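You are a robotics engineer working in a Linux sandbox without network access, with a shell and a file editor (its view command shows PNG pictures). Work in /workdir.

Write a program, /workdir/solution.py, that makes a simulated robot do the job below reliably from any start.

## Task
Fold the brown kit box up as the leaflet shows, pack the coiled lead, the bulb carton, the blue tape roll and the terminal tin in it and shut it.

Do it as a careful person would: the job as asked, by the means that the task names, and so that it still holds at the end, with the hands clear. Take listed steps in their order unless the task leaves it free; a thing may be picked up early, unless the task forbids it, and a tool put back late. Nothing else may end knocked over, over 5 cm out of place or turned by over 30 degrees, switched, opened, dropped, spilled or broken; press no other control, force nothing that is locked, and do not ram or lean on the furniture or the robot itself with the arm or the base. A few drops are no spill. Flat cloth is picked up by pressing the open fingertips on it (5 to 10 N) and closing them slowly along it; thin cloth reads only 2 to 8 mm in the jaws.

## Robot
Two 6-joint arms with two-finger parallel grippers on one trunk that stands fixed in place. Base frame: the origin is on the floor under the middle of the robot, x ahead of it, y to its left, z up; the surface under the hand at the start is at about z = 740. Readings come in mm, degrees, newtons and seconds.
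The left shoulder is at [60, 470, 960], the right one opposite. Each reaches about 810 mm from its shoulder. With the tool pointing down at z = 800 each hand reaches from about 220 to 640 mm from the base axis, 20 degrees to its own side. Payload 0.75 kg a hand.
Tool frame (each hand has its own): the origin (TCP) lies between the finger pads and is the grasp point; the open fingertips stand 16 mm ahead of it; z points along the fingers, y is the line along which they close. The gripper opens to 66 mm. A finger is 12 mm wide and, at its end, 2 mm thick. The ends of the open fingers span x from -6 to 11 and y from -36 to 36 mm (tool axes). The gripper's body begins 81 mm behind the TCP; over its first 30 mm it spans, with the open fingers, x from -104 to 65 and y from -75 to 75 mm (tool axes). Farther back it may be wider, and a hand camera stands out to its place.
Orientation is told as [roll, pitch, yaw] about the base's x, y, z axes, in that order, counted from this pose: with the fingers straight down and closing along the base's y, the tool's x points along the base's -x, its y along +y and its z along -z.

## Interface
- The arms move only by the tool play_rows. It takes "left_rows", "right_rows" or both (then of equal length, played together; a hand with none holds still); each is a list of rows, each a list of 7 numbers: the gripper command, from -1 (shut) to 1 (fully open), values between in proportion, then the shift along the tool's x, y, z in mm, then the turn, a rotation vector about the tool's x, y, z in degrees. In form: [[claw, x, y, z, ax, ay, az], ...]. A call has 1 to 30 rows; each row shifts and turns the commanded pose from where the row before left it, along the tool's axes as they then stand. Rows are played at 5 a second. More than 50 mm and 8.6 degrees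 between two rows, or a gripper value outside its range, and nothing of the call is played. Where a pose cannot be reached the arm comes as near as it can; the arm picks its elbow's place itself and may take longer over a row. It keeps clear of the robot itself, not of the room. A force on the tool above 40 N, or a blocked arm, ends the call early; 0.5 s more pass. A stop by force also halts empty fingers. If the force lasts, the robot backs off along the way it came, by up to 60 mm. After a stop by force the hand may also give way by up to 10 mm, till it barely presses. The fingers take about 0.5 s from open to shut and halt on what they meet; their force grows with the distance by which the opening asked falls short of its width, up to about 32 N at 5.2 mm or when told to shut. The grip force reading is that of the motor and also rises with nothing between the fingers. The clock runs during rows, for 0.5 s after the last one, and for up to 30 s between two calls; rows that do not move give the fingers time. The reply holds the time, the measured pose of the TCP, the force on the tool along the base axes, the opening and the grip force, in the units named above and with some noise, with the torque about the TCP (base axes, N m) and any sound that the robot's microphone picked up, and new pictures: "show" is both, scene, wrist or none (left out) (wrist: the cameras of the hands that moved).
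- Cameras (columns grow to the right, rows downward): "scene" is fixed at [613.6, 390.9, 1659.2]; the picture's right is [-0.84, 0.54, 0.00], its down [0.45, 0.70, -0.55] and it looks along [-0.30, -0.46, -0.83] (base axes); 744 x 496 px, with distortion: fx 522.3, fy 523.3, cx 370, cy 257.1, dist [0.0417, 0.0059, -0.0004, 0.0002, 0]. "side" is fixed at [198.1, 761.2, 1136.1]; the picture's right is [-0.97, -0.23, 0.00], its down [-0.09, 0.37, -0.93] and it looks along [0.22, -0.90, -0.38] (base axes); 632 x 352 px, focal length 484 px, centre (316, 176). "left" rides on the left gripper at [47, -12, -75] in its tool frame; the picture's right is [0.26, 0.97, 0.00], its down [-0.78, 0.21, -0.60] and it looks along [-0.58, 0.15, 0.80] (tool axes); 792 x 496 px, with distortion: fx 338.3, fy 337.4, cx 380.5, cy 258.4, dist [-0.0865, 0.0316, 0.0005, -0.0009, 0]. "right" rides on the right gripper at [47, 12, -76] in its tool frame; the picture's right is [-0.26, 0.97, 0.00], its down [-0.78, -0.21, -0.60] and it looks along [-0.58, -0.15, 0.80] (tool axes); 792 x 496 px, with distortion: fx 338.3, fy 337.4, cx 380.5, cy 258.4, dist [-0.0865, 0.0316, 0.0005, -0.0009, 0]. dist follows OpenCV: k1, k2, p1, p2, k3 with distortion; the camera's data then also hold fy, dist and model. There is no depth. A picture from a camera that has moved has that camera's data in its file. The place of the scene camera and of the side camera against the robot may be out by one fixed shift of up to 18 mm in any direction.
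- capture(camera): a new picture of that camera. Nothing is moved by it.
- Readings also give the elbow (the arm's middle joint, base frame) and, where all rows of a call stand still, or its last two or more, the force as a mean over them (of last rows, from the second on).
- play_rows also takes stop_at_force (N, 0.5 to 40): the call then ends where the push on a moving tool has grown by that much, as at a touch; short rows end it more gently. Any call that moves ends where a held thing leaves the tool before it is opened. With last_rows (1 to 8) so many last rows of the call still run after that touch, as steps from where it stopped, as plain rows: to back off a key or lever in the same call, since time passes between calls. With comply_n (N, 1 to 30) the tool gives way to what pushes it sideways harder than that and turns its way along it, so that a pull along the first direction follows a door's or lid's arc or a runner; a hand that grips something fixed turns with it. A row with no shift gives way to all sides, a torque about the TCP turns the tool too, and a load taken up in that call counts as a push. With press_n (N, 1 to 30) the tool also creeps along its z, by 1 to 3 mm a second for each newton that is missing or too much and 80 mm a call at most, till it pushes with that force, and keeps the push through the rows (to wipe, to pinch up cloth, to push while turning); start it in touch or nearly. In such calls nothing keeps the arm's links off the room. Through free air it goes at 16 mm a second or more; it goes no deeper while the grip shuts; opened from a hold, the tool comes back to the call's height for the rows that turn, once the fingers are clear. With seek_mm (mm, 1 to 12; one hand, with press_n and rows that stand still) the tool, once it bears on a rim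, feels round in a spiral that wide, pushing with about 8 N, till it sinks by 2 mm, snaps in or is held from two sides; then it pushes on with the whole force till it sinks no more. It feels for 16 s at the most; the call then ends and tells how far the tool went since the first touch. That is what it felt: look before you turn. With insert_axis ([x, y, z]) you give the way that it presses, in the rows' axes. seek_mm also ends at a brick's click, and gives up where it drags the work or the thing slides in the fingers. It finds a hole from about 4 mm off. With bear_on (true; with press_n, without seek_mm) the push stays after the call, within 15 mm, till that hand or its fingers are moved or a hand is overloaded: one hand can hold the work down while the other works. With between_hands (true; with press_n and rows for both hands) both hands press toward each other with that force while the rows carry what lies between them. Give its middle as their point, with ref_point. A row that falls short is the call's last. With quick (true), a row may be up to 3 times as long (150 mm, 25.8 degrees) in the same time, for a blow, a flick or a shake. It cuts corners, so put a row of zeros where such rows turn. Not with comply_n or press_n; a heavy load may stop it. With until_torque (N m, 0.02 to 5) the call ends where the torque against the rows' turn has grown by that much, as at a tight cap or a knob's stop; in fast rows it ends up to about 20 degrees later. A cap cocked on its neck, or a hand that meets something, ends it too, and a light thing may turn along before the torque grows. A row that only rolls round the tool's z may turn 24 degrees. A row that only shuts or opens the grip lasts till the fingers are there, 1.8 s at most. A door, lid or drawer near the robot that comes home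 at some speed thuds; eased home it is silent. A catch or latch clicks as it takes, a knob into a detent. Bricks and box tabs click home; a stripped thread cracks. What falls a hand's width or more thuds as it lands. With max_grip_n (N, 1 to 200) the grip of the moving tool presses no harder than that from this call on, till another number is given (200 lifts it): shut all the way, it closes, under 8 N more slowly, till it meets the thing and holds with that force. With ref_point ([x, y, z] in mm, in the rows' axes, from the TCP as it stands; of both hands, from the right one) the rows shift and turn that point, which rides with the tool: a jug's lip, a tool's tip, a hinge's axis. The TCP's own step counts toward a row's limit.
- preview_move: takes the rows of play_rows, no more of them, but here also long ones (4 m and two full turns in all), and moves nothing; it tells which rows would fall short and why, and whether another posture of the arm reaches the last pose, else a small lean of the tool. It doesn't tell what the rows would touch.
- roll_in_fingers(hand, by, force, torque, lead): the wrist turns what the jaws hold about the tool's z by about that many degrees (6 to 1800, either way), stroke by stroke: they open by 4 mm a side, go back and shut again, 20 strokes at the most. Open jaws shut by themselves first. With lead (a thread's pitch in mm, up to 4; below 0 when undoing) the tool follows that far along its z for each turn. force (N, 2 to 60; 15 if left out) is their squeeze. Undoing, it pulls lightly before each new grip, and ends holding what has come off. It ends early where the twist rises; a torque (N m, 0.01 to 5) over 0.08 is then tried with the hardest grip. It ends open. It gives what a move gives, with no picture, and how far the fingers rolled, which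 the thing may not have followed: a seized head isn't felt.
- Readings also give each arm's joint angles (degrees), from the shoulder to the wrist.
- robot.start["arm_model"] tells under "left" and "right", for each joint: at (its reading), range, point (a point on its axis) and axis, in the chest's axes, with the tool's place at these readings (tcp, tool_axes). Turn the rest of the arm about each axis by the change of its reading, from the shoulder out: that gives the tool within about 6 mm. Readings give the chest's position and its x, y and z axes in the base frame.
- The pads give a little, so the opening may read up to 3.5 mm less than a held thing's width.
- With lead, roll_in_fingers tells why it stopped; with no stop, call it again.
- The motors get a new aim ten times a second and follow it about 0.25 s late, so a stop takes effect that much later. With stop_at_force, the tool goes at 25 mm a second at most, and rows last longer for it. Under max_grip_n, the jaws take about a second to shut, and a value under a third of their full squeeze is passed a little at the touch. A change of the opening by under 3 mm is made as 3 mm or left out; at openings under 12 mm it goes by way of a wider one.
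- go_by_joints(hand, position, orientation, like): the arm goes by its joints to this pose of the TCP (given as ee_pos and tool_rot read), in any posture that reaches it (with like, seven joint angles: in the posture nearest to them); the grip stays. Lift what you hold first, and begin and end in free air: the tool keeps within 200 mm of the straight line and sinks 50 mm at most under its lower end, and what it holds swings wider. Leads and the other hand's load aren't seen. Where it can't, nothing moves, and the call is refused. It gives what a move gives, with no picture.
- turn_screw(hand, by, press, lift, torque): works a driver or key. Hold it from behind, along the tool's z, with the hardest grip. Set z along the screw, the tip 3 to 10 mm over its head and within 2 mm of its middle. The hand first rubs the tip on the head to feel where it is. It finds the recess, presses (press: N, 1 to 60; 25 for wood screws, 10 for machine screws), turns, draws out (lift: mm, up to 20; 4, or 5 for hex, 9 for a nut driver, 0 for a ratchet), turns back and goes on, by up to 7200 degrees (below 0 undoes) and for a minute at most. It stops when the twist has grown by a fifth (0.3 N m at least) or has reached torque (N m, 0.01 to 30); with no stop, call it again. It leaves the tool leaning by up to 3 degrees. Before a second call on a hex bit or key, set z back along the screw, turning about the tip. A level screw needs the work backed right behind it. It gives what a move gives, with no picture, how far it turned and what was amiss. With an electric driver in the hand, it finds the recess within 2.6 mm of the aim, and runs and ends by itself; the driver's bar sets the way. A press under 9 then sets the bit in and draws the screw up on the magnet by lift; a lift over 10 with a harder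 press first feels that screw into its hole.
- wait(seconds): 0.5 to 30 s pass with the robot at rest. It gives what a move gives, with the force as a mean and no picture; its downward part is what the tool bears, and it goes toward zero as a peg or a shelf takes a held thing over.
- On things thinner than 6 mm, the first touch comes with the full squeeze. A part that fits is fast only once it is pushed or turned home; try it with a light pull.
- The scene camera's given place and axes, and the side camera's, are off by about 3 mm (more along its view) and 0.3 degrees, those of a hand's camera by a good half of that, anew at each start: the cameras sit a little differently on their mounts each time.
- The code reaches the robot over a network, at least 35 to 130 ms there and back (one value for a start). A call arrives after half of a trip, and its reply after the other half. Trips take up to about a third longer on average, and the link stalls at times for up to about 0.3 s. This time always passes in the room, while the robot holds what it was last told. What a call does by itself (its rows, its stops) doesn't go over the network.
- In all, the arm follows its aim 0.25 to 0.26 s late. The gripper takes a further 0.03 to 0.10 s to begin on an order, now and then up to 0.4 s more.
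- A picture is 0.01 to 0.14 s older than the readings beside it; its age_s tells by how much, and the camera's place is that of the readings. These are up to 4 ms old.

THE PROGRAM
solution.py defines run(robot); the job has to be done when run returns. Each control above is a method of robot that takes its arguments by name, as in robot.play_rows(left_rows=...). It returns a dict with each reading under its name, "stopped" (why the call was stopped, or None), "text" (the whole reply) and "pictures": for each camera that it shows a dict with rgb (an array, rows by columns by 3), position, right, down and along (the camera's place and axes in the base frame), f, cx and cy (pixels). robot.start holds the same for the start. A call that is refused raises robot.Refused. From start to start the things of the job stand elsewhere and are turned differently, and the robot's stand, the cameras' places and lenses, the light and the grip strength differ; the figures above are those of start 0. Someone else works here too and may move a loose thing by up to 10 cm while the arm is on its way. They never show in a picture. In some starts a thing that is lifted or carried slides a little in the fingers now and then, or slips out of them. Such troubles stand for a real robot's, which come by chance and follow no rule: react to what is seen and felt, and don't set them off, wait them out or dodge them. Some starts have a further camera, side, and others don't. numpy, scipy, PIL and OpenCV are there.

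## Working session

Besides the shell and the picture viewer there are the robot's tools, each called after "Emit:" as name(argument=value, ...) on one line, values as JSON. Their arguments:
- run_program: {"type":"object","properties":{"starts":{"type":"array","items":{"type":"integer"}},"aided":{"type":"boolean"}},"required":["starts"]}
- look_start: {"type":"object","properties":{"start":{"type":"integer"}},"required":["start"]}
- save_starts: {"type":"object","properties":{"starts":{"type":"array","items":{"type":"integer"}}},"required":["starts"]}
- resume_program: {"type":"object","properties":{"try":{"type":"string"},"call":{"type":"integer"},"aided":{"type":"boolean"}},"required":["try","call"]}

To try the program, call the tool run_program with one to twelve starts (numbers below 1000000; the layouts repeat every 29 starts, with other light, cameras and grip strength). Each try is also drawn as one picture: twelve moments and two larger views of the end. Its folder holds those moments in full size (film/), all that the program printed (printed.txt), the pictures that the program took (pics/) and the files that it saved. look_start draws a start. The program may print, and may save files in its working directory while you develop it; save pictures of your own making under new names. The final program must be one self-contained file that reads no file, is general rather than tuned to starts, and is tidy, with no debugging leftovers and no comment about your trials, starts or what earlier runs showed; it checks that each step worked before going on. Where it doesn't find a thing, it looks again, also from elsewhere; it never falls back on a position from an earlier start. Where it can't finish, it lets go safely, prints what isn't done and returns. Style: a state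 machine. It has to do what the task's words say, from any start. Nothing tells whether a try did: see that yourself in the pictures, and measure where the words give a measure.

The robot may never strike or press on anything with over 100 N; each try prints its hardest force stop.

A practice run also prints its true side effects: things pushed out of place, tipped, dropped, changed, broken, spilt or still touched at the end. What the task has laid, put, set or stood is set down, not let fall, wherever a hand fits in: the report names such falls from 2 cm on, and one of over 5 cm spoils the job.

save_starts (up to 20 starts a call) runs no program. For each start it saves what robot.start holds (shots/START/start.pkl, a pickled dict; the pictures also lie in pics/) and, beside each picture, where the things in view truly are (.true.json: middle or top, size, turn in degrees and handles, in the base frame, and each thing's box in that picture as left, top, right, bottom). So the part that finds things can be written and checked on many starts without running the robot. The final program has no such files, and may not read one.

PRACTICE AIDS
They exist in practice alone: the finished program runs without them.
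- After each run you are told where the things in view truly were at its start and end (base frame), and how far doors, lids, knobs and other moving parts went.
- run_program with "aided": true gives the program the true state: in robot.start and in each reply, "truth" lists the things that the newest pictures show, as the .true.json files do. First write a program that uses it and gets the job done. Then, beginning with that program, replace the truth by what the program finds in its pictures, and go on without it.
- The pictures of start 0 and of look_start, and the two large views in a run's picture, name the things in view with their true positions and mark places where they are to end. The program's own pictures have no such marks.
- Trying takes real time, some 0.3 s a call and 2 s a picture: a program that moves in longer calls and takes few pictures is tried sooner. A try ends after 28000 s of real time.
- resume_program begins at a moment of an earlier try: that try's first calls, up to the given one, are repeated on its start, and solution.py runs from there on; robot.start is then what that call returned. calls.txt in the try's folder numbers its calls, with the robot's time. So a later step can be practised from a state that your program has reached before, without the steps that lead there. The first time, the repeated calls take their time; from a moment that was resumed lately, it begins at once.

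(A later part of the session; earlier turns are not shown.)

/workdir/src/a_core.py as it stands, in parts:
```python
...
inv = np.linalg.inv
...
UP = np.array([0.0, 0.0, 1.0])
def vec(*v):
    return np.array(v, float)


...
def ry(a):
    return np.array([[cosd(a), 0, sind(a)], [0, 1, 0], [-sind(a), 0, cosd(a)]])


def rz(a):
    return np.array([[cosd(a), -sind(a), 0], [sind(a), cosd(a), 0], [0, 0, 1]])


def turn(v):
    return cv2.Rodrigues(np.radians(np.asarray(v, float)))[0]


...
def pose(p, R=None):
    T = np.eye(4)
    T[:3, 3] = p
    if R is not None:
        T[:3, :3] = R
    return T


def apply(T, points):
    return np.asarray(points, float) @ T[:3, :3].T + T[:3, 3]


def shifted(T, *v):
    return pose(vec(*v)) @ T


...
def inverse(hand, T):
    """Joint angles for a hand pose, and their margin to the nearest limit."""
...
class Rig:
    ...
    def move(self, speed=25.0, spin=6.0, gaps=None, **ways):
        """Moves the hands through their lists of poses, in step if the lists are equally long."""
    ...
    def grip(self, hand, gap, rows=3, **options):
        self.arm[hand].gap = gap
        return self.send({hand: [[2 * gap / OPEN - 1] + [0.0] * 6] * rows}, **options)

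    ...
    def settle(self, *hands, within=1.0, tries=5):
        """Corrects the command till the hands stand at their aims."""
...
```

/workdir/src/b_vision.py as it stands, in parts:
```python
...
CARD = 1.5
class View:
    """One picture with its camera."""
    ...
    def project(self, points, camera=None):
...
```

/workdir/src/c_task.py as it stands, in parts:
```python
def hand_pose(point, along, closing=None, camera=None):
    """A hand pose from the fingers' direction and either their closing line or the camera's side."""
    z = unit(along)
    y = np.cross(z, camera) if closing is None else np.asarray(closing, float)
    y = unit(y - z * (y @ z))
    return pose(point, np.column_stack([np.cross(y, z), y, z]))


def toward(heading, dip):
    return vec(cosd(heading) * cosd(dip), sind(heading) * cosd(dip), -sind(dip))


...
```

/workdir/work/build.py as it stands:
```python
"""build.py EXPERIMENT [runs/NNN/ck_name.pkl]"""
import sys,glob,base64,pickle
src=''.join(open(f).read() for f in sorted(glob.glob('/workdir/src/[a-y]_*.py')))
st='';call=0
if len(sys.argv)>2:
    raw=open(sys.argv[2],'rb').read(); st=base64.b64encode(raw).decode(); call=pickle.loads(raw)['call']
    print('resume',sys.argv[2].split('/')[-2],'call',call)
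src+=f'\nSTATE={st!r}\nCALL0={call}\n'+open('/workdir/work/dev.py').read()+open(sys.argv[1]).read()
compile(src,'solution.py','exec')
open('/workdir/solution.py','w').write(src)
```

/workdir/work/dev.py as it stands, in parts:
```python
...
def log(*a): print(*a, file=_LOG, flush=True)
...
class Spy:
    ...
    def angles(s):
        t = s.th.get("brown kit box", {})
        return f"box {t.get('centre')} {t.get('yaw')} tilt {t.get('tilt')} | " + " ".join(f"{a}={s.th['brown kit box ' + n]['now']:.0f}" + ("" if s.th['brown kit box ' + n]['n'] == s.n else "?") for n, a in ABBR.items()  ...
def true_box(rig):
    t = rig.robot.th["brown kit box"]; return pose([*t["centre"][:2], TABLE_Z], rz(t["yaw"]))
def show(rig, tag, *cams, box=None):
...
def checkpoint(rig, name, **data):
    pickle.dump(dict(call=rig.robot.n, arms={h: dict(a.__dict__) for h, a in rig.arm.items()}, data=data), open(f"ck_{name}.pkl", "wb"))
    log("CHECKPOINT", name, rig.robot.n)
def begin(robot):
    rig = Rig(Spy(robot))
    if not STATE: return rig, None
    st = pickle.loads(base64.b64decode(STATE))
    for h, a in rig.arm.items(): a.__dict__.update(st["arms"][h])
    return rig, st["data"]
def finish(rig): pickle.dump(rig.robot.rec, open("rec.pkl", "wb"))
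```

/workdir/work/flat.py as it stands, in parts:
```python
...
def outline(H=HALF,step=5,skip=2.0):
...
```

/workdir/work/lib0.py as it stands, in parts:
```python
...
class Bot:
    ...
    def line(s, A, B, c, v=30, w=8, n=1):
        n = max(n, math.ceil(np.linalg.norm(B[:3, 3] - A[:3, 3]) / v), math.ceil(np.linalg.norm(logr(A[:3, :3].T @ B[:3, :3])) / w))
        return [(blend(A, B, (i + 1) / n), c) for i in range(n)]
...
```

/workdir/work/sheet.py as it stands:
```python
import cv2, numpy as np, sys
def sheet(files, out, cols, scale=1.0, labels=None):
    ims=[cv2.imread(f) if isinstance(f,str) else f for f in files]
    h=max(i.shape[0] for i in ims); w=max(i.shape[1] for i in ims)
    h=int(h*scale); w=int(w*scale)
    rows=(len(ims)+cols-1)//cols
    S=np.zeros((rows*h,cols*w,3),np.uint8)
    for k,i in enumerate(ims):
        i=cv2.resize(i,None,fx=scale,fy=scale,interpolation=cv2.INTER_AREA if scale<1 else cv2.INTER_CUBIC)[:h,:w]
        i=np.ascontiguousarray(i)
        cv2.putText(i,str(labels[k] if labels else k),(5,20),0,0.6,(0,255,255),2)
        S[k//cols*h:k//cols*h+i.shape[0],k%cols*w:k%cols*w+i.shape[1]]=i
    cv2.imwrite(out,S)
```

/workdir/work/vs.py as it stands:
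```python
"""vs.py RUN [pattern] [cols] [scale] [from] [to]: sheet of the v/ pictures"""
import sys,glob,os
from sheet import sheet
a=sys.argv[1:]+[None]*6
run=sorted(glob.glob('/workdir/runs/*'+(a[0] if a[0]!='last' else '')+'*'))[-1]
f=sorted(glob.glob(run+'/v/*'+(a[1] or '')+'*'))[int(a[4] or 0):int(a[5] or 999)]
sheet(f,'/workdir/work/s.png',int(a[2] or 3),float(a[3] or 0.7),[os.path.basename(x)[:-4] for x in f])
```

```bash
cd /workdir; cat work/env.py; cat > work/hm.py <<'E'
from env import *
import glob
out=pickle.load(open(sorted(glob.glob('/workdir/runs/*/hand.pkl'))[-1],'rb'))
ims=[]
for rgb,P,f,c,d,at,gap in out:
    v=View.__new__(View); v.pose,v.focal,v.centre,v.dist=P,f,c,d
    cam=(inv(at)@P)[:3,3]; ax=0 if abs(cam[1])>abs(cam[0]) else 1
    S=2.2
    u,w=np.meshgrid(np.arange(-125,110,1/S),np.arange(-230,15,1/S))
    pts=np.zeros(u.shape+(3,)); pts[...,ax]=u; pts[...,2]=w
    uv=v.project(apply(at,pts)).astype(np.float32)
    im=cv2.remap(np.ascontiguousarray(rgb[:,:,::-1]),uv[...,0],uv[...,1],cv2.INTER_CUBIC)
    im=(255*(im/255.)**0.55).astype(np.uint8)
    for a in range(-120,110,20):
        cv2.line(im,(int((a+125)*S),0),(int((a+125)*S),999),(0,255,255) if a else (0,0,255),1); cv2.putText(im,str(a),(int((a+125)*S),12),0,0.35,(0,0,255))
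    for a in range(-220,10,20):
        cv2.line(im,(0,int((a+230)*S)),(999,int((a+230)*S)),(0,255,255) if a else (0,0,255),1); cv2.putText(im,str(a),(0,int((a+230)*S)),0,0.35,(0,0,255))
    print('xy'[ax],cam); ims.append(im)
ims.append(ims[0]*0)
cv2.imwrite('/workdir/work/s.png',np.vstack([np.hstack(ims[:3]),np.hstack(ims[3:6])]))
E
cd work; python3 hm.py
```

```text
import sys,pickle,glob,json,os
exec(''.join(open(f).read() for f in sorted(glob.glob('/workdir/src/[a-y]_*.py'))))
from sheet import sheet
np.set_printoptions(precision=1,suppress=True,linewidth=200)
def start(i): return pickle.load(open(f'/workdir/shots/{i}/start.pkl','rb'))
def truth0(i):
    th={}
    for f in glob.glob(f'/workdir/shots/{i}/pics/000_*.true.json'):
        for t in json.load(open(f))['things']: th[t['name']]=t
    return th
y [-217.4   -0.8  -83.1]
y [-217.4   -0.8  -83.4]
x [  -4.4 -218.2  -88.9]
x [  -3.4 -218.5  -87.7]
y [218.7  -1.3 -83.4]
```

View /workdir/work/s.png

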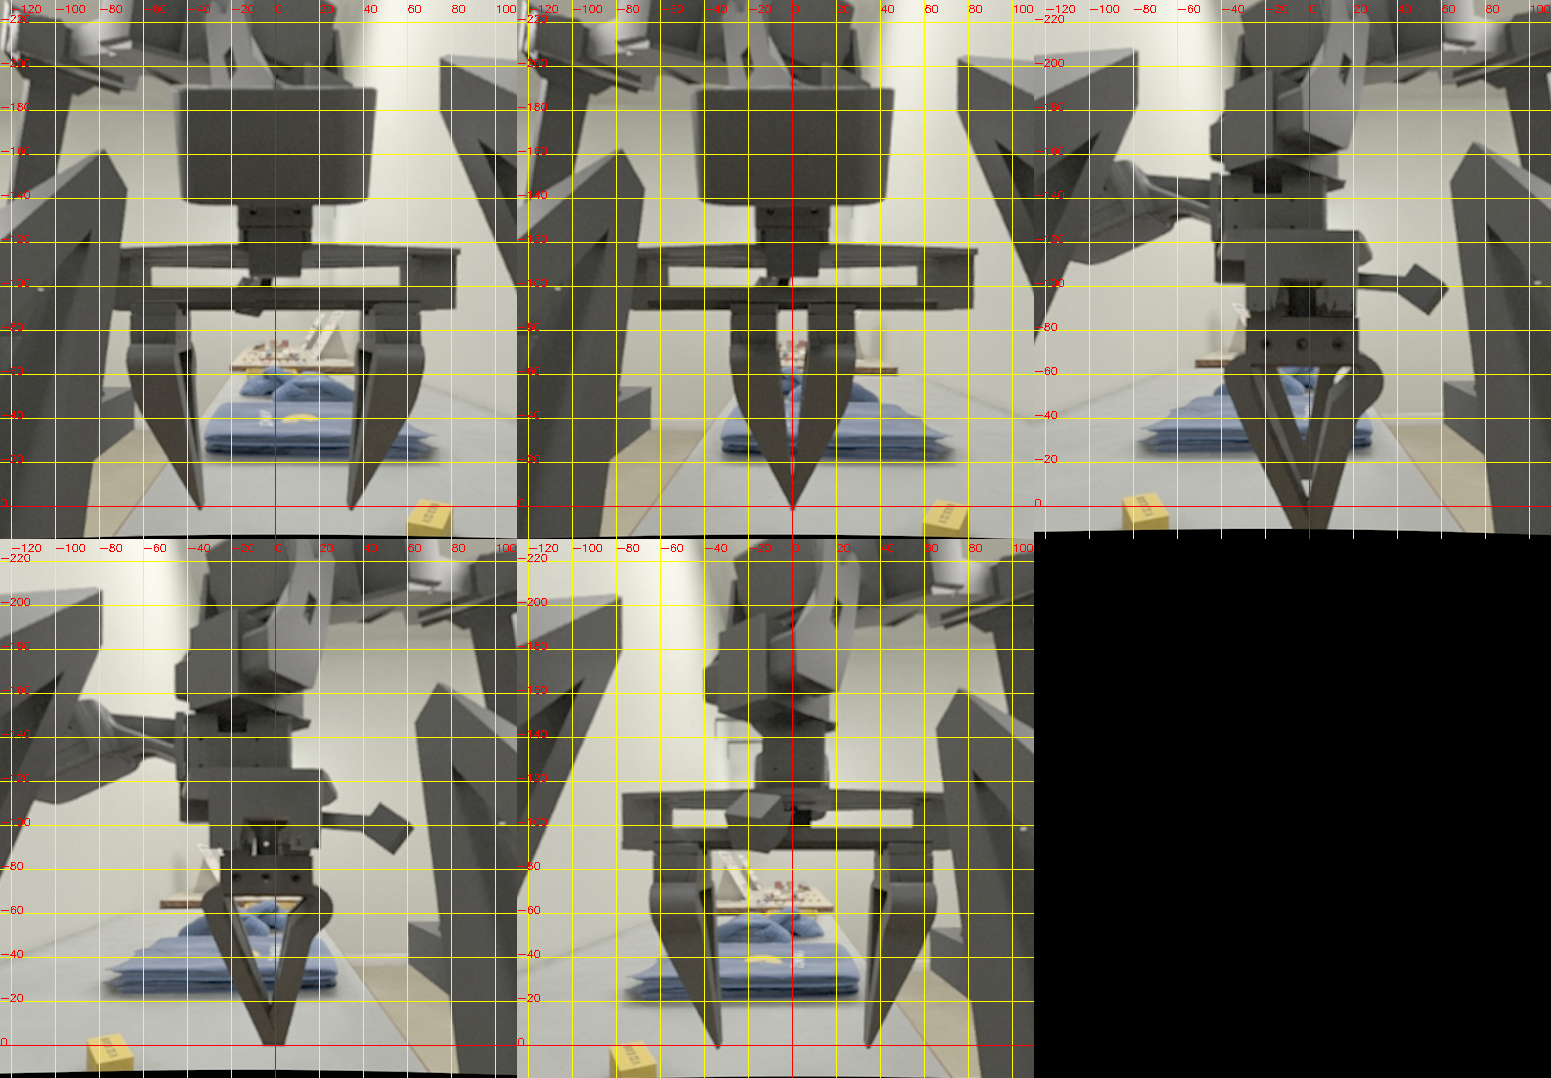

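```bash
cd /workdir; cat > src/b2_box.py <<'E'


# ---------------------------------------------------------------- the box
# Its frame lies under the middle of the base, y toward the lid. Every panel is described as it lies in the flat blank.


def mirrored(half):
    return half + [(-x, y) for x, y in half[::-1]]


def box_panels():
    """For each panel its parent, a point on its crease, its outward direction and its outline."""
    panels = {
        "base": (None, None, None, mirrored([(86.25, -85.7), (86.25, 85.5)])),
        "front": ("base", (0, -85.7), (0, -1), mirrored([(87, -85.7), (87, -138.3)])),
        "top": ("front", (0, -138.3), (0, -1), mirrored([(84, -138.3), (83.3, -144)])),
        "inner": ("top", (0, -144), (0, -1), mirrored([(83.3, -144), (80.5, -193.3), (64, -193.3), (62, -195.8),
                                                      (32, -195.8), (30, -193.3)])),
        "back": ("base", (0, 85.5), (0, 1), mirrored([(86, 85.5), (86, 138.1)])),
        "lid": ("back", (0, 138.1), (0, 1), mirrored([(82.3, 138.1), (82.3, 300.8)])),
        "flap": ("lid", (0, 300.8), (0, 1), mirrored([(77.2, 300.8), (65.5, 344.5)]))}
    wing = [(82.3, 144), (92, 146.5), (101, 153), (114.9, 171), (126.4, 193.3), (126.4, 277.3), (82.3, 294.6)]
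    ear = [(88.5, 82.6), (136.3, 82.6), (136.3, 122), (126.5, 141.6), (88.5, 141.6)]
    for s in (1, -1):
        panels["side", s] = ("base", (s * 86.25, 0), (s, 0),
                             [(s * 86.25, -82.6), (s * 137.8, -82.6), (s * 137.8, 82.6), (s * 86.25, 82.6)])
        panels["wing", s] = ("lid", (s * 82.3, 0), (s, 0), [(s * x, y) for x, y in wing])
        for t in (1, -1):
            panels["ear", s, t] = (("side", s), (0, t * 82.6), (0, t), [(s * x, t * y) for x, y in ear])
    return panels


PANELS = box_panels()


def folded(name, angles):
    """The motion that takes a panel from the flat blank to its place at these crease angles."""
    parent, point, outward, _ = PANELS[name]
    if parent is None:
        return np.eye(4)
    point = vec(*point, CARD / 2)
    return folded(parent, angles) @ pose(point, turn(np.cross([*outward, 0], UP) * angles.get(name, 0))) @ pose(-point)
E
mv src/b2_box.py src/b_box.py; mv src/b_vision.py src/c_vision.py; mv src/c_task.py src/t_task.py
cat >> work/dev.py <<'E'
KEYS = {"left side": ("side", -1), "right side": ("side", 1), "left front ear": ("ear", -1, -1), "right front ear": ("ear", 1, -1), "left back ear": ("ear", -1, 1), "right back ear": ("ear", 1, 1),
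        "front wall": "front", "wall top": "top", "inner wall": "inner", "back wall": "back", "lid": "lid", "lid flap": "flap", "left lid wing": ("wing", -1), "right lid wing": ("wing", 1)}
def true_angles(rig):
    return {k: rig.robot.th["brown kit box " + n]["now"] for n, k in KEYS.items() if "brown kit box " + n in rig.robot.th}
E
cat > work/e12.py <<'E'
def run(robot):
    rig, d = begin(robot); L, R = rig.arm["left"], rig.arm["right"]
    t = rig.robot.th["brown kit box"]; box = true_box(rig)
    tilted = pose(t["centre"], rz(t["yaw"]) @ ry(t["tilt"])) @ pose([0, 0, -0.75])
    S, E = ("side", -1), ("ear", -1, -1)
    def G(back=0, dip=0): return hand_pose(vec(-114, -116, 0.75) - back * toward(60, dip), toward(60, dip), camera=toward(-30, 0))
    log(inverse("left", tilted @ G(0, 10)))
    rig.move(left=[shifted(L.aim, 30, 30, 20), tilted @ G(45, 12)]); rig.settle("left")
    rig.move(speed=8, left=tilted @ G(0, 12)); show(rig, "around", "left", box=box)
    rig.grip("left", 0); show(rig, "pinch", "left", box=box)
    rig.move(speed=10, right=shifted(R.aim, 0, 0, 80)); show(rig, "alone", "left", "side", box=box)
    box = shifted(box, 70, 0, 0)
    rig.move(speed=6, left=shifted(L.aim, 70, 0, 0)); show(rig, "pulled", "left", "side", box=box)
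    def H(z): return hand_pose(apply(box, [-20, 10, z]), toward(90, 55), closing=[1, 0, 0])
    rig.move(gaps={"right": 50}, right=[H(100), H(45)])
    rig.move(speed=5, left=box @ folded(E, {S: 25, E: 10}) @ G(), right=H(2)); R.push = vec(0, 0, -8); rig.move(right=H(1.5))
    show(rig, "held", "left", "side", box=box)
    checkpoint(rig, "held", box=box)
    prev = 25
    for a in (45, 70, 90, 110, 130):
        rig.move(speed=8, left=[box @ folded(E, {S: b, E: 10}) @ G() for b in np.linspace(prev, a, 5)]); show(rig, f"fold{a}", "left", box=box)
        rig.grip("left", 66); show(rig, f"free{a}", "left", box=box)
        rig.grip("left", 0); prev = a
    finish(rig)
E
python3 work/build.py work/e12.py runs/013_start5/ck_up.pkl
```

```text
resume 013_start5 call 71
```

Emit:
resume_program(try="013_start5", call=71, aided=true)

```text
start 5: the program crashed; ended at 141 s after 36 calls; force stops 0; side effects: kit box is still touched; kit box left front ear is still touched; picture: runs/015_start5/film.png
truly, at the start (base frame, mm): brown kit box middle [413.0, 9.0, 741.0], turned 179.0 degrees; coiled lead middle [277.0, 240.0, 750.0], turned 178.0 degrees; brown kit box inside top [413.0, 8.0, 742.0], turned 179.0 degrees; bulb carton middle [526.0, 295.0, 754.0], turned -119.0 degrees; blue tape roll middle [604.0, 184.0, 749.0], turned 116.0 degrees; terminal tin middle [328.0, -432.0, 750.0], turned 172.0 degrees; brown kit box right back ear middle [299.0, -101.0, 741.0], turned to 0.0 degrees (shut 90.0, open 0.0); brown kit box back wall middle [411.0, -103.0, 741.0], turned to -0.0 degrees (shut 90.0, open 0.0); brown kit box inner wall middle [416.0, 179.0, 741.0], turned to -0.0 degrees (shut 90.0, open 0.0); brown kit box right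 side middle [300.0, 11.0, 741.0], turned to -0.0 degrees (shut 90.0, open 0.0); brown kit box right lid wing middle [306.0, -212.0, 741.0], turned to 0.0 degrees (shut 90.0, open 0.0); brown kit box wall top middle [415.0, 150.0, 741.0], turned to -0.0 degrees (shut 90.0, open 0.0); brown kit box lid middle [409.0, -210.0, 741.0], turned to 0.0 degrees (shut 90.0, open 0.0); brown kit box front wall middle [415.0, 121.0, 741.0], turned to -0.0 degrees (shut 90.0, open 0.0); brown kit box left front ear middle [527.0, 119.0, 741.0], turned to -0.0 degrees (shut 90.0, open 0.0); brown kit box left back ear middle [524.0, -104.0, 741.0], turned to 0.0 degrees (shut 90.0, open 0.0)
truly, at the end (base frame, mm): brown kit box middle [385.0, 9.0, 744.0], turned -178.0 degrees; coiled lead middle [277.0, 240.0, 750.0], turned 178.0 degrees; brown kit box inside top [385.0, 7.0, 745.0], turned -178.0 degrees; bulb carton middle [526.0, 295.0, 754.0], turned -119.0 degrees; blue tape roll middle [604.0, 184.0, 749.0], turned 116.0 degrees; terminal tin middle [328.0, -432.0, 750.0], turned 172.0 degrees; brown kit box left front ear middle [461.0, 122.0, 773.0], turned to 11.8 degrees (shut 90.0, open 0.0); brown kit box left side middle [471.0, 11.0, 770.0], turned to 88.9 degrees (shut 90.0, open 0.0); brown kit box wall top middle [379.0, 150.0, 747.0], turned to 0.1 degrees (shut 90.0, open 0.0); brown kit box front wall middle [380.0, 121.0, 747.0], turned to -0.1 degrees (shut 90.0, open 0.0); brown kit box inner wall middle [378.0, 178.0, 748.0], turned to 0.0 degrees (shut 90.0, open 0.0); brown kit box back wall middle [389.0, -103.0, 741.0], turned to 1.7 degrees (shut 90.0, open 0.0); brown kit box left back ear middle [475.0, -100.0, 767.0], turned to 1.1 degrees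 (shut 90.0, open 0.0); brown kit box right side middle [272.0, 4.0, 744.0], turned to 1.2 degrees (shut 90.0, open 0.0); brown kit box right back ear middle [277.0, -107.0, 742.0], turned to 1.5 degrees (shut 90.0, open 0.0); brown kit box right front ear middle [268.0, 116.0, 747.0], turned to 0.1 degrees (shut 90.0, open 0.0)
truly, parts that move: brown kit box right back ear turns from 90 (shut) to 0 (open) degrees: 0 at the start, 0 to 5.2 on the way, 1.5 at the end; brown kit box back wall turns from 90 (shut) to 0 (open) degrees: -0 at the start, -0.2 to 5.5 on the way, 1.7 at the end; brown kit box inner wall turns from 90 (shut) to 0 (open) degrees: -0 at the start, -0 to -0 on the way, 0 at the end; brown kit box right side turns from 90 (shut) to 0 (open) degrees: -0 at the start, -3.6 to 2.6 on the way, 1.2 at the end; brown kit box right lid wing turns from 90 (shut) to 0 (open) degrees: 0 at the start, 0 to 0.1 on the way, 0.1 at the end; brown kit box wall top turns from 90 (shut) to 0 (open) degrees: -0 at the start, -0 to 0.1 on the way, 0.1 at the end; brown kit box lid turns from 90 (shut) to 0 (open) degrees: 0 at the start, -0.1 to 0 on the way, -0.1 at the end; brown kit box front wall turns from 90 (shut) to 0 (open) degrees: -0 at the start, -0.1 to 0.1 on the way, -0.1 at the end
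Traceback (most recent call last):
  File "solution.py", line 562, in run
    rig.move(speed=8, left=[box @ folded(E, {S: b, E: 10}) @ G() for b in np.linspace(prev, a, 5)]); show(rig, f"fold{a}", "left", box=box)
    ~~~~~~~~^^^^^^^^^^^^^^^^^^^^^^^^^^^^^^^^^^^^^^^^^^^^^^^^^^^^^^^^^^^^^^^^^^^^^^^^^^^^^^^^^^^^^^^
  File "solution.py", line 218, in move
    rows[h] += [self.arm[h].row(blend(w[k], w[k + 1], (i + 1) / n), gap) for i in range(n)]
                ~~~~~~~~~~~~~~~^^^^^^^^^^^^^^^^^^^^^^^^^^^^^^^^^^^^^^^^^
  File "solution.py", line 170, in row
    raise Trouble(f"the {self.hand} hand can't reach {np.round(aim[:3, 3])}")
<run_path>.Trouble: the left hand can't reach [446. 130. 766.]
```

```bash
cd /workdir; cat $(ls -d runs/*|tail -1)/dev.txt | cut -c1-190; python3 work/vs.py last "" 4 0.5
```

```text
(array([ 19.3,  50. ,  90.8,  75.3,  77.5, -67.1]), np.float64(19.971484855655497))
[79] around: box [309.0, 11.0, 767.0] -177.0 tilt 20 | RS=-1 RFE=0 WT=0 RW=0
       L at [-107.5 -115.3   64.8] miss [0.3 0.7 1.7] F [-0.7  0.4  2.8] w 40.0 R at [95.4 56.2 -3.4] miss [-2.6 -5.   2.6] F [-1.8 -1.7  4.4] w 0.0
[81] pinch: box [310.0, 11.0, 763.0] -177.0 tilt 17 | LS=7 RS=-4 LFE=10 RFE=0 FW=0 WT=0 BW=0 RW=0
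       L at [-106.8 -114.6   64.1] miss [0.9 1.4 1. ] F [-3.8  2.1  3.3] w 1.5 R at [95.9 55.6 -3.6] miss [-2.1 -5.7  2.4] F [-2.  -2.3  4.4] w 0.0
[84] alone: box [310.0, 11.0, 763.0] -177.0 tilt 17 | LS=8 RS=-1 LFE=10 RFE=0? FW=0 WT=0 BW=0 LID=-0 RW=0
       L at [-106.8 -114.5   63.8] miss [0.9 1.5 0.7] F [-2.8  1.5  3.8] w 1.5 R at [98.7 59.2 74.4] miss [ 0.6 -2.1  0.4] F [-0.3  0.2 -5.3] w 0.0
[87] pulled: box [378.0, 10.0, 771.0] -177.0 tilt 13 | LS=12 RS=2 LFE=9 RFE=0 RBE=0 FW=0 WT=0 BW=-0 LID=-0? RW=0
       L at [-106.  -113.8   66. ] miss [1.8 2.2 2.9] F [-10.1   2.5   4.2] w 1.5 R at [168.4  55.1  75.5] miss [ 0.4 -2.5  1.5] F [ 0.7  1.8 -4.8] w 0.0
[92] held: box [385.0, 10.0, 751.0] -176.0 tilt 5 | LS=23 RS=1 LFE=9 RFE=0 LBE=1 RBE=5 FW=0 WT=0 BW=6 LID=-0? RW=0?
       L at [-115.2 -112.9   38.2] miss [-6.2  2.6 20.4] F [-21.6  10.2  27.5] w 1.5 R at [-26.1   6.8  13.2] miss [-6.1 -3.2 11.7] F [-6.4 -8.4 19.2] w 50.0
CHECKPOINT held 92
[94] fold45: box [381.0, 10.0, 741.0] -175.0 tilt 0 | LS=44 RS=1 LFE=9 RFE=0 LBE=1 RBE=1 FW=0 WT=0 LID=-0? RW=0?
       L at [-101.7 -116.6   24.2] miss [ 0.1 -1.1 -0.3] F [10.2 -3.3 -6.9] w 1.5 R at [-21.8   6.5   5. ] miss [-1.8 -3.5  3.5] F [-0.6 -0.1 10. ] w 50.0
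[96] free45: box [381.0, 10.0, 741.0] -175.0 tilt 0 | LS=19 RS=1 LFE=0 RFE=0 LBE=1 RBE=1 FW=0 WT=0 LID=-0? RW=0?
       L at [ -99.8 -115.4   27. ] miss [1.9 0.1 2.5] F [ 6.5 -2.1 -4. ] w 65.5 R at [-21.9   6.5   5. ] miss [-1.9 -3.5  3.5] F [-1.5 -1.5 10.9] w 50.0
[99] fold70: box [382.0, 10.0, 741.0] -176.0 tilt 0 | LS=70 RS=1 LFE=10 RFE=0 LBE=1 RBE=1 FW=0 WT=0 BW=0 LID=-0? RW=0?
       L at [ -91.8 -118.6   28.8] miss [-1.5 -3.1 -0. ] F [ 9.6 -4.1 -7.4] w 1.5 R at [-22.6   7.3   5.1] miss [-2.6 -2.7  3.6] F [ 0.4  0.5 11.9] w 50.0
[101] free70: box [382.0, 10.0, 741.0] -176.0 tilt 0 | LS=33 RS=1 LFE=8 RFE=0 LBE=1 RBE=1 FW=0 WT=0 BW=0 LID=-0? RW=0?
       L at [ -89.8 -117.7   28.5] miss [ 0.5 -2.2 -0.3] F [ 5.3 -1.3 -6.4] w 66.0 R at [-22.6   7.3   5.1] miss [-2.6 -2.7  3.6] F [-0.6 -1.3 11.4] w 50.0
[104] fold90: box [383.0, 9.0, 741.0] -177.0 tilt 0 | LS=89 RS=1 LFE=10 RFE=0 LBE=1 RBE=1 WT=0 BW=0 LID=-0? RW=0?
       L at [ -82.5 -122.    26.3] miss [-2.1 -6.5 -2.2] F [ 7.  -0.5 -1.5] w 1.5 R at [-23.2   7.7   5.1] miss [-3.2 -2.3  3.6] F [ 0.3 -0.7 10.2] w 49.8
[106] free90: box [383.0, 9.0, 741.0] -177.0 tilt 0 | LS=48 RS=1 LFE=14 RFE=0 LBE=1 RBE=1 WT=0 BW=0 LID=-0? RW=0?
       L at [ -80.7 -119.2   29.1] miss [-0.3 -3.7  0.6] F [ 6.4 -1.7 -7.1] w 66.0 R at [-23.2   7.7   5.1] miss [-3.2 -2.3  3.6] F [ 0.1  0.3 11.6] w 50.0
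```

View /workdir/work/s.png

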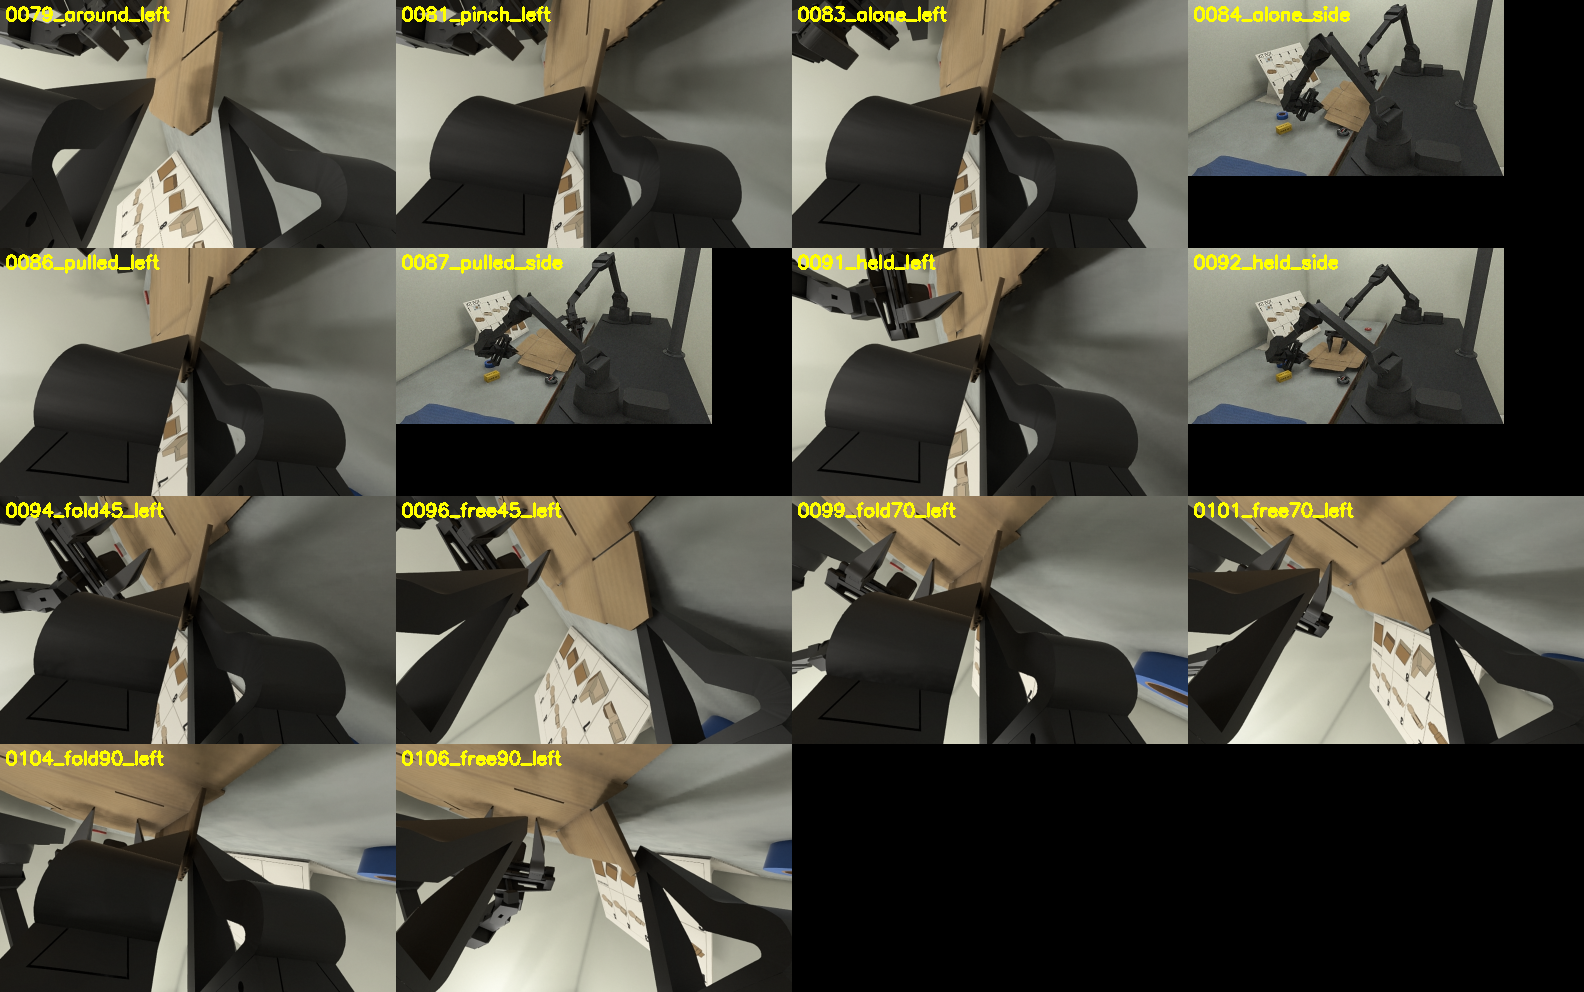

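```bash
cd /workdir; cat > work/e13.py <<'E'
def run(robot):
    rig, d = begin(robot); L, R = rig.arm["left"], rig.arm["right"]; box = d["box"]
    S, E = ("side", -1), ("ear", -1, -1)
    def G(back=0, dip=0): return hand_pose(vec(-114, -116, 0.75) - back * toward(60, dip), toward(60, dip), camera=toward(-30, 0))
    rig.move(speed=8, left=[box @ folded(E, {S: b, E: 10}) @ G() for b in np.linspace(25, 60, 5)]); show(rig, "fold60", box=box)
    rig.grip("left", 66); rig.move(left=L.aim @ pose([0, 0, -60])); show(rig, "free60", box=box)
    def H(z): return hand_pose(apply(box, [15, 25, z]), toward(90, 45), closing=[1, 0, 0])
    R.push = vec(0, 0, 0); rig.move(right=shifted(R.aim, 0, 0, 20)); rig.move(gaps={"right": 20}, right=[H(20), H(2)]); R.push = vec(0, 0, -12); rig.move(right=H(1.5))
    def W(name, a, r=40, y=-55):
        p = apply(box @ folded(S, {S: a}), [-86.25 - r, y, -1])
        return hand_pose(p + [0, 0, 0], toward(-90 - 25, 55), camera=toward(180 - 25, 0)) if a < 0 else hand_pose(p, toward(-100, 60), closing=[1, 0, 0]) @ pose([0, 0, 0])
    def W(a, r=35, y=-55):
        p = apply(box @ folded(S, {S: a}), [-86.25 - r, y, -1])
        return hand_pose(p, box[:3, :3] @ ry(-np.interp(a, [30, 90, 180], [45, 30, 0])) @ toward(90, 70), closing=[1, 0, 0]) @ pose([0, 0, 0])
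    rig.move(gaps={"left": 0}, left=[shifted(L.aim, 0, 0, 60), shifted(W(20, 62), 0, 0, 60), W(20, 62), W(15, 52), W(25, 48)]); show(rig, "ready", "left", "side", box=box)
    prev = 25
    for a, hold in ((90, 0), (90, 10), (120, 0), (150, 0), (150, 0), (150, 10), (178, 0), (178, 20)):
        rig.move(speed=10, left=[W(b, 42) for b in np.linspace(prev, a, 12)]); show(rig, f"fold{a}", "left", box=box)
        if hold: rig.robot.wait(seconds=hold); show(rig, "held")
        prev = max(20, a - 110)
        rig.move(speed=10, left=[W(b, 42) for b in np.linspace(a, prev, 12)]); show(rig, f"free{a}", "left")
    for k in range(3): rig.robot.wait(seconds=20); show(rig, "later")
    finish(rig)
E
python3 work/build.py work/e13.py runs/015_start5/ck_held.pkl
```

```text
resume 015_start5 call 92
```

Emit:
resume_program(try="015_start5", call=92, aided=true)

```text
start 5: the program crashed; ended at 132 s after 6 calls; force stops 0; side effects: kit box is still touched; picture: runs/016_start5/film.png
truly, at the start (base frame, mm): brown kit box middle [413.0, 9.0, 741.0], turned 179.0 degrees; coiled lead middle [277.0, 240.0, 750.0], turned 178.0 degrees; brown kit box inside top [413.0, 8.0, 742.0], turned 179.0 degrees; bulb carton middle [526.0, 295.0, 754.0], turned -119.0 degrees; blue tape roll middle [604.0, 184.0, 749.0], turned 116.0 degrees; terminal tin middle [328.0, -432.0, 750.0], turned 172.0 degrees; brown kit box right back ear middle [299.0, -101.0, 741.0], turned to 0.0 degrees (shut 90.0, open 0.0); brown kit box back wall middle [411.0, -103.0, 741.0], turned to -0.0 degrees (shut 90.0, open 0.0); brown kit box inner wall middle [416.0, 179.0, 741.0], turned to -0.0 degrees (shut 90.0, open 0.0); brown kit box right side middle [300.0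, 11.0, 741.0], turned to -0.0 degrees (shut 90.0, open 0.0); brown kit box right lid wing middle [306.0, -212.0, 741.0], turned to 0.0 degrees (shut 90.0, open 0.0); brown kit box wall top middle [415.0, 150.0, 741.0], turned to -0.0 degrees (shut 90.0, open 0.0); brown kit box lid middle [409.0, -210.0, 741.0], turned to 0.0 degrees (shut 90.0, open 0.0); brown kit box front wall middle [415.0, 121.0, 741.0], turned to -0.0 degrees (shut 90.0, open 0.0); brown kit box left front ear middle [527.0, 119.0, 741.0], turned to -0.0 degrees (shut 90.0, open 0.0); brown kit box left back ear middle [524.0, -104.0, 741.0], turned to 0.0 degrees (shut 90.0, open 0.0)
truly, at the end (base frame, mm): brown kit box middle [379.0, 9.0, 741.0], turned -175.0 degrees; coiled lead middle [277.0, 240.0, 750.0], turned 178.0 degrees; brown kit box inside top [379.0, 7.0, 742.0], turned -175.0 degrees; bulb carton middle [526.0, 295.0, 754.0], turned -119.0 degrees; blue tape roll middle [604.0, 184.0, 749.0], turned 116.0 degrees; terminal tin middle [328.0, -432.0, 750.0], turned 172.0 degrees; brown kit box back wall middle [388.0, -103.0, 741.0], turned to 0.1 degrees (shut 90.0, open 0.0); brown kit box left front ear middle [478.0, 129.0, 754.0], turned to 1.8 degrees (shut 90.0, open 0.0); brown kit box right side middle [267.0, -1.0, 742.0], turned to 1.3 degrees (shut 90.0, open 0.0); brown kit box right back ear middle [276.0, -112.0, 742.0], turned to 1.2 degrees (shut 90.0, open 0.0); brown kit box inner wall middle [365.0, 178.0, 741.0], turned to 0.0 degrees (shut 90.0, open 0.0); brown kit box left side middle [488.0, 18.0, 753.0], turned to 26.5 degrees (shut 90.0, open 0.0); brown kit box wall top middle [367.0, 149.0, 741.0], turned to 0.1 degrees (shut 90.0, open 0.0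); brown kit box front wall middle [369.0, 120.0, 741.0], turned to 0.1 degrees (shut 90.0, open 0.0); brown kit box left back ear middle [497.0, -93.0, 753.0], turned to 1.3 degrees (shut 90.0, open 0.0); brown kit box right front ear middle [257.0, 111.0, 742.0], turned to 0.1 degrees (shut 90.0, open 0.0)
truly, parts that move: brown kit box right back ear turns from 90 (shut) to 0 (open) degrees: 0 at the start, 0 to 5.2 on the way, 1.2 at the end; brown kit box back wall turns from 90 (shut) to 0 (open) degrees: -0 at the start, -0.2 to 5.5 on the way, 0.1 at the end; brown kit box inner wall turns from 90 (shut) to 0 (open) degrees: -0 at the start, -0 to -0 on the way, 0 at the end; brown kit box right side turns from 90 (shut) to 0 (open) degrees: -0 at the start, -3.6 to 2.6 on the way, 1.3 at the end; brown kit box right lid wing turns from 90 (shut) to 0 (open) degrees: 0 at the start, 0 to 0.1 on the way, 0.1 at the end; brown kit box wall top turns from 90 (shut) to 0 (open) degrees: -0 at the start, -0 to 0.1 on the way, 0.1 at the end; brown kit box lid turns from 90 (shut) to 0 (open) degrees: 0 at the start, -0.1 to 0 on the way, -0.1 at the end; brown kit box front wall turns from 90 (shut) to 0 (open) degrees: -0 at the start, -0 to 0.1 on the way, 0.1 at the end
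Traceback (most recent call last):
  File "solution.py", line 556, in run
    rig.move(gaps={"left": 0}, left=[shifted(L.aim, 0, 0, 60), shifted(W(20, 62), 0, 0, 60), W(20, 62), W(15, 52), W(25, 48)]); show(rig, "ready", "left", "side", box=box)
    ~~~~~~~~^^^^^^^^^^^^^^^^^^^^^^^^^^^^^^^^^^^^^^^^^^^^^^^^^^^^^^^^^^^^^^^^^^^^^^^^^^^^^^^^^^^^^^^^^^^^^^^^^^^^^^^^^^^^^^^^^^
  File "solution.py", line 218, in move
    rows[h] += [self.arm[h].row(blend(w[k], w[k + 1], (i + 1) / n), gap) for i in range(n)]
                ~~~~~~~~~~~~~~~^^^^^^^^^^^^^^^^^^^^^^^^^^^^^^^^^^^^^^^^^
  File "solution.py", line 170, in row
    raise Trouble(f"the {self.hand} hand can't reach {np.round(aim[:3, 3])}")
<run_path>.Trouble: the left hand can't reach [505. 110. 833.]
```

```bash
cd /workdir; cat $(ls -d runs/*|tail -1)/dev.txt | cut -c1-170; python3 work/vs.py last "" 5 0.4
```

```text
[93] fold60: box [381.0, 10.0, 741.0] -175.0 tilt 0 | LS=60 RS=1 LFE=8 RFE=0 LBE=1 RBE=1 FW=0 WT=0
       L at [ -94.7 -116.7   27.6] miss [ 0.4 -1.2 -0.1] F [ 9.3 -2.9 -6.1] w 1.5 R at [-21.6   6.4   5. ] miss [-1.6 -3.6  3.5] F [ 0.3 -1.4  9.7] w 50.0
[95] free60: box [381.0, 10.0, 741.0] -175.0 tilt 0 | LS=26 RS=1 LFE=2 RFE=0 LBE=1 RBE=1 FW=0 WT=0
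       L at [ -99.8 -166.    58.5] miss [2.4 0.7 0.3] F [ 7.8 -2.5 -6. ] w 66.0 R at [-21.6   6.4   4.9] miss [-1.6 -3.6  3.4] F [-1.6 -1.1 10.1] w 50.0Traceback (most recent call last):
  File "/workdir/work/vs.py", line 7, in <module>
    sheet(f,'/workdir/work/s.png',int(a[2] or 3),float(a[3] or 0.7),[os.path.basename(x)[:-4] for x in f])
    ~~~~~^^^^^^^^^^^^^^^^^^^^^^^^^^^^^^^^^^^^^^^^^^^^^^^^^^^^^^^^^^^^^^^^^^^^^^^^^^^^^^^^^^^^^^^^^^^^^^^^^
  File "/workdir/work/sheet.py", line 4, in sheet
    h=max(i.shape[0] for i in ims); w=max(i.shape[1] for i in ims)
ValueError: max() iterable argument is empty
```

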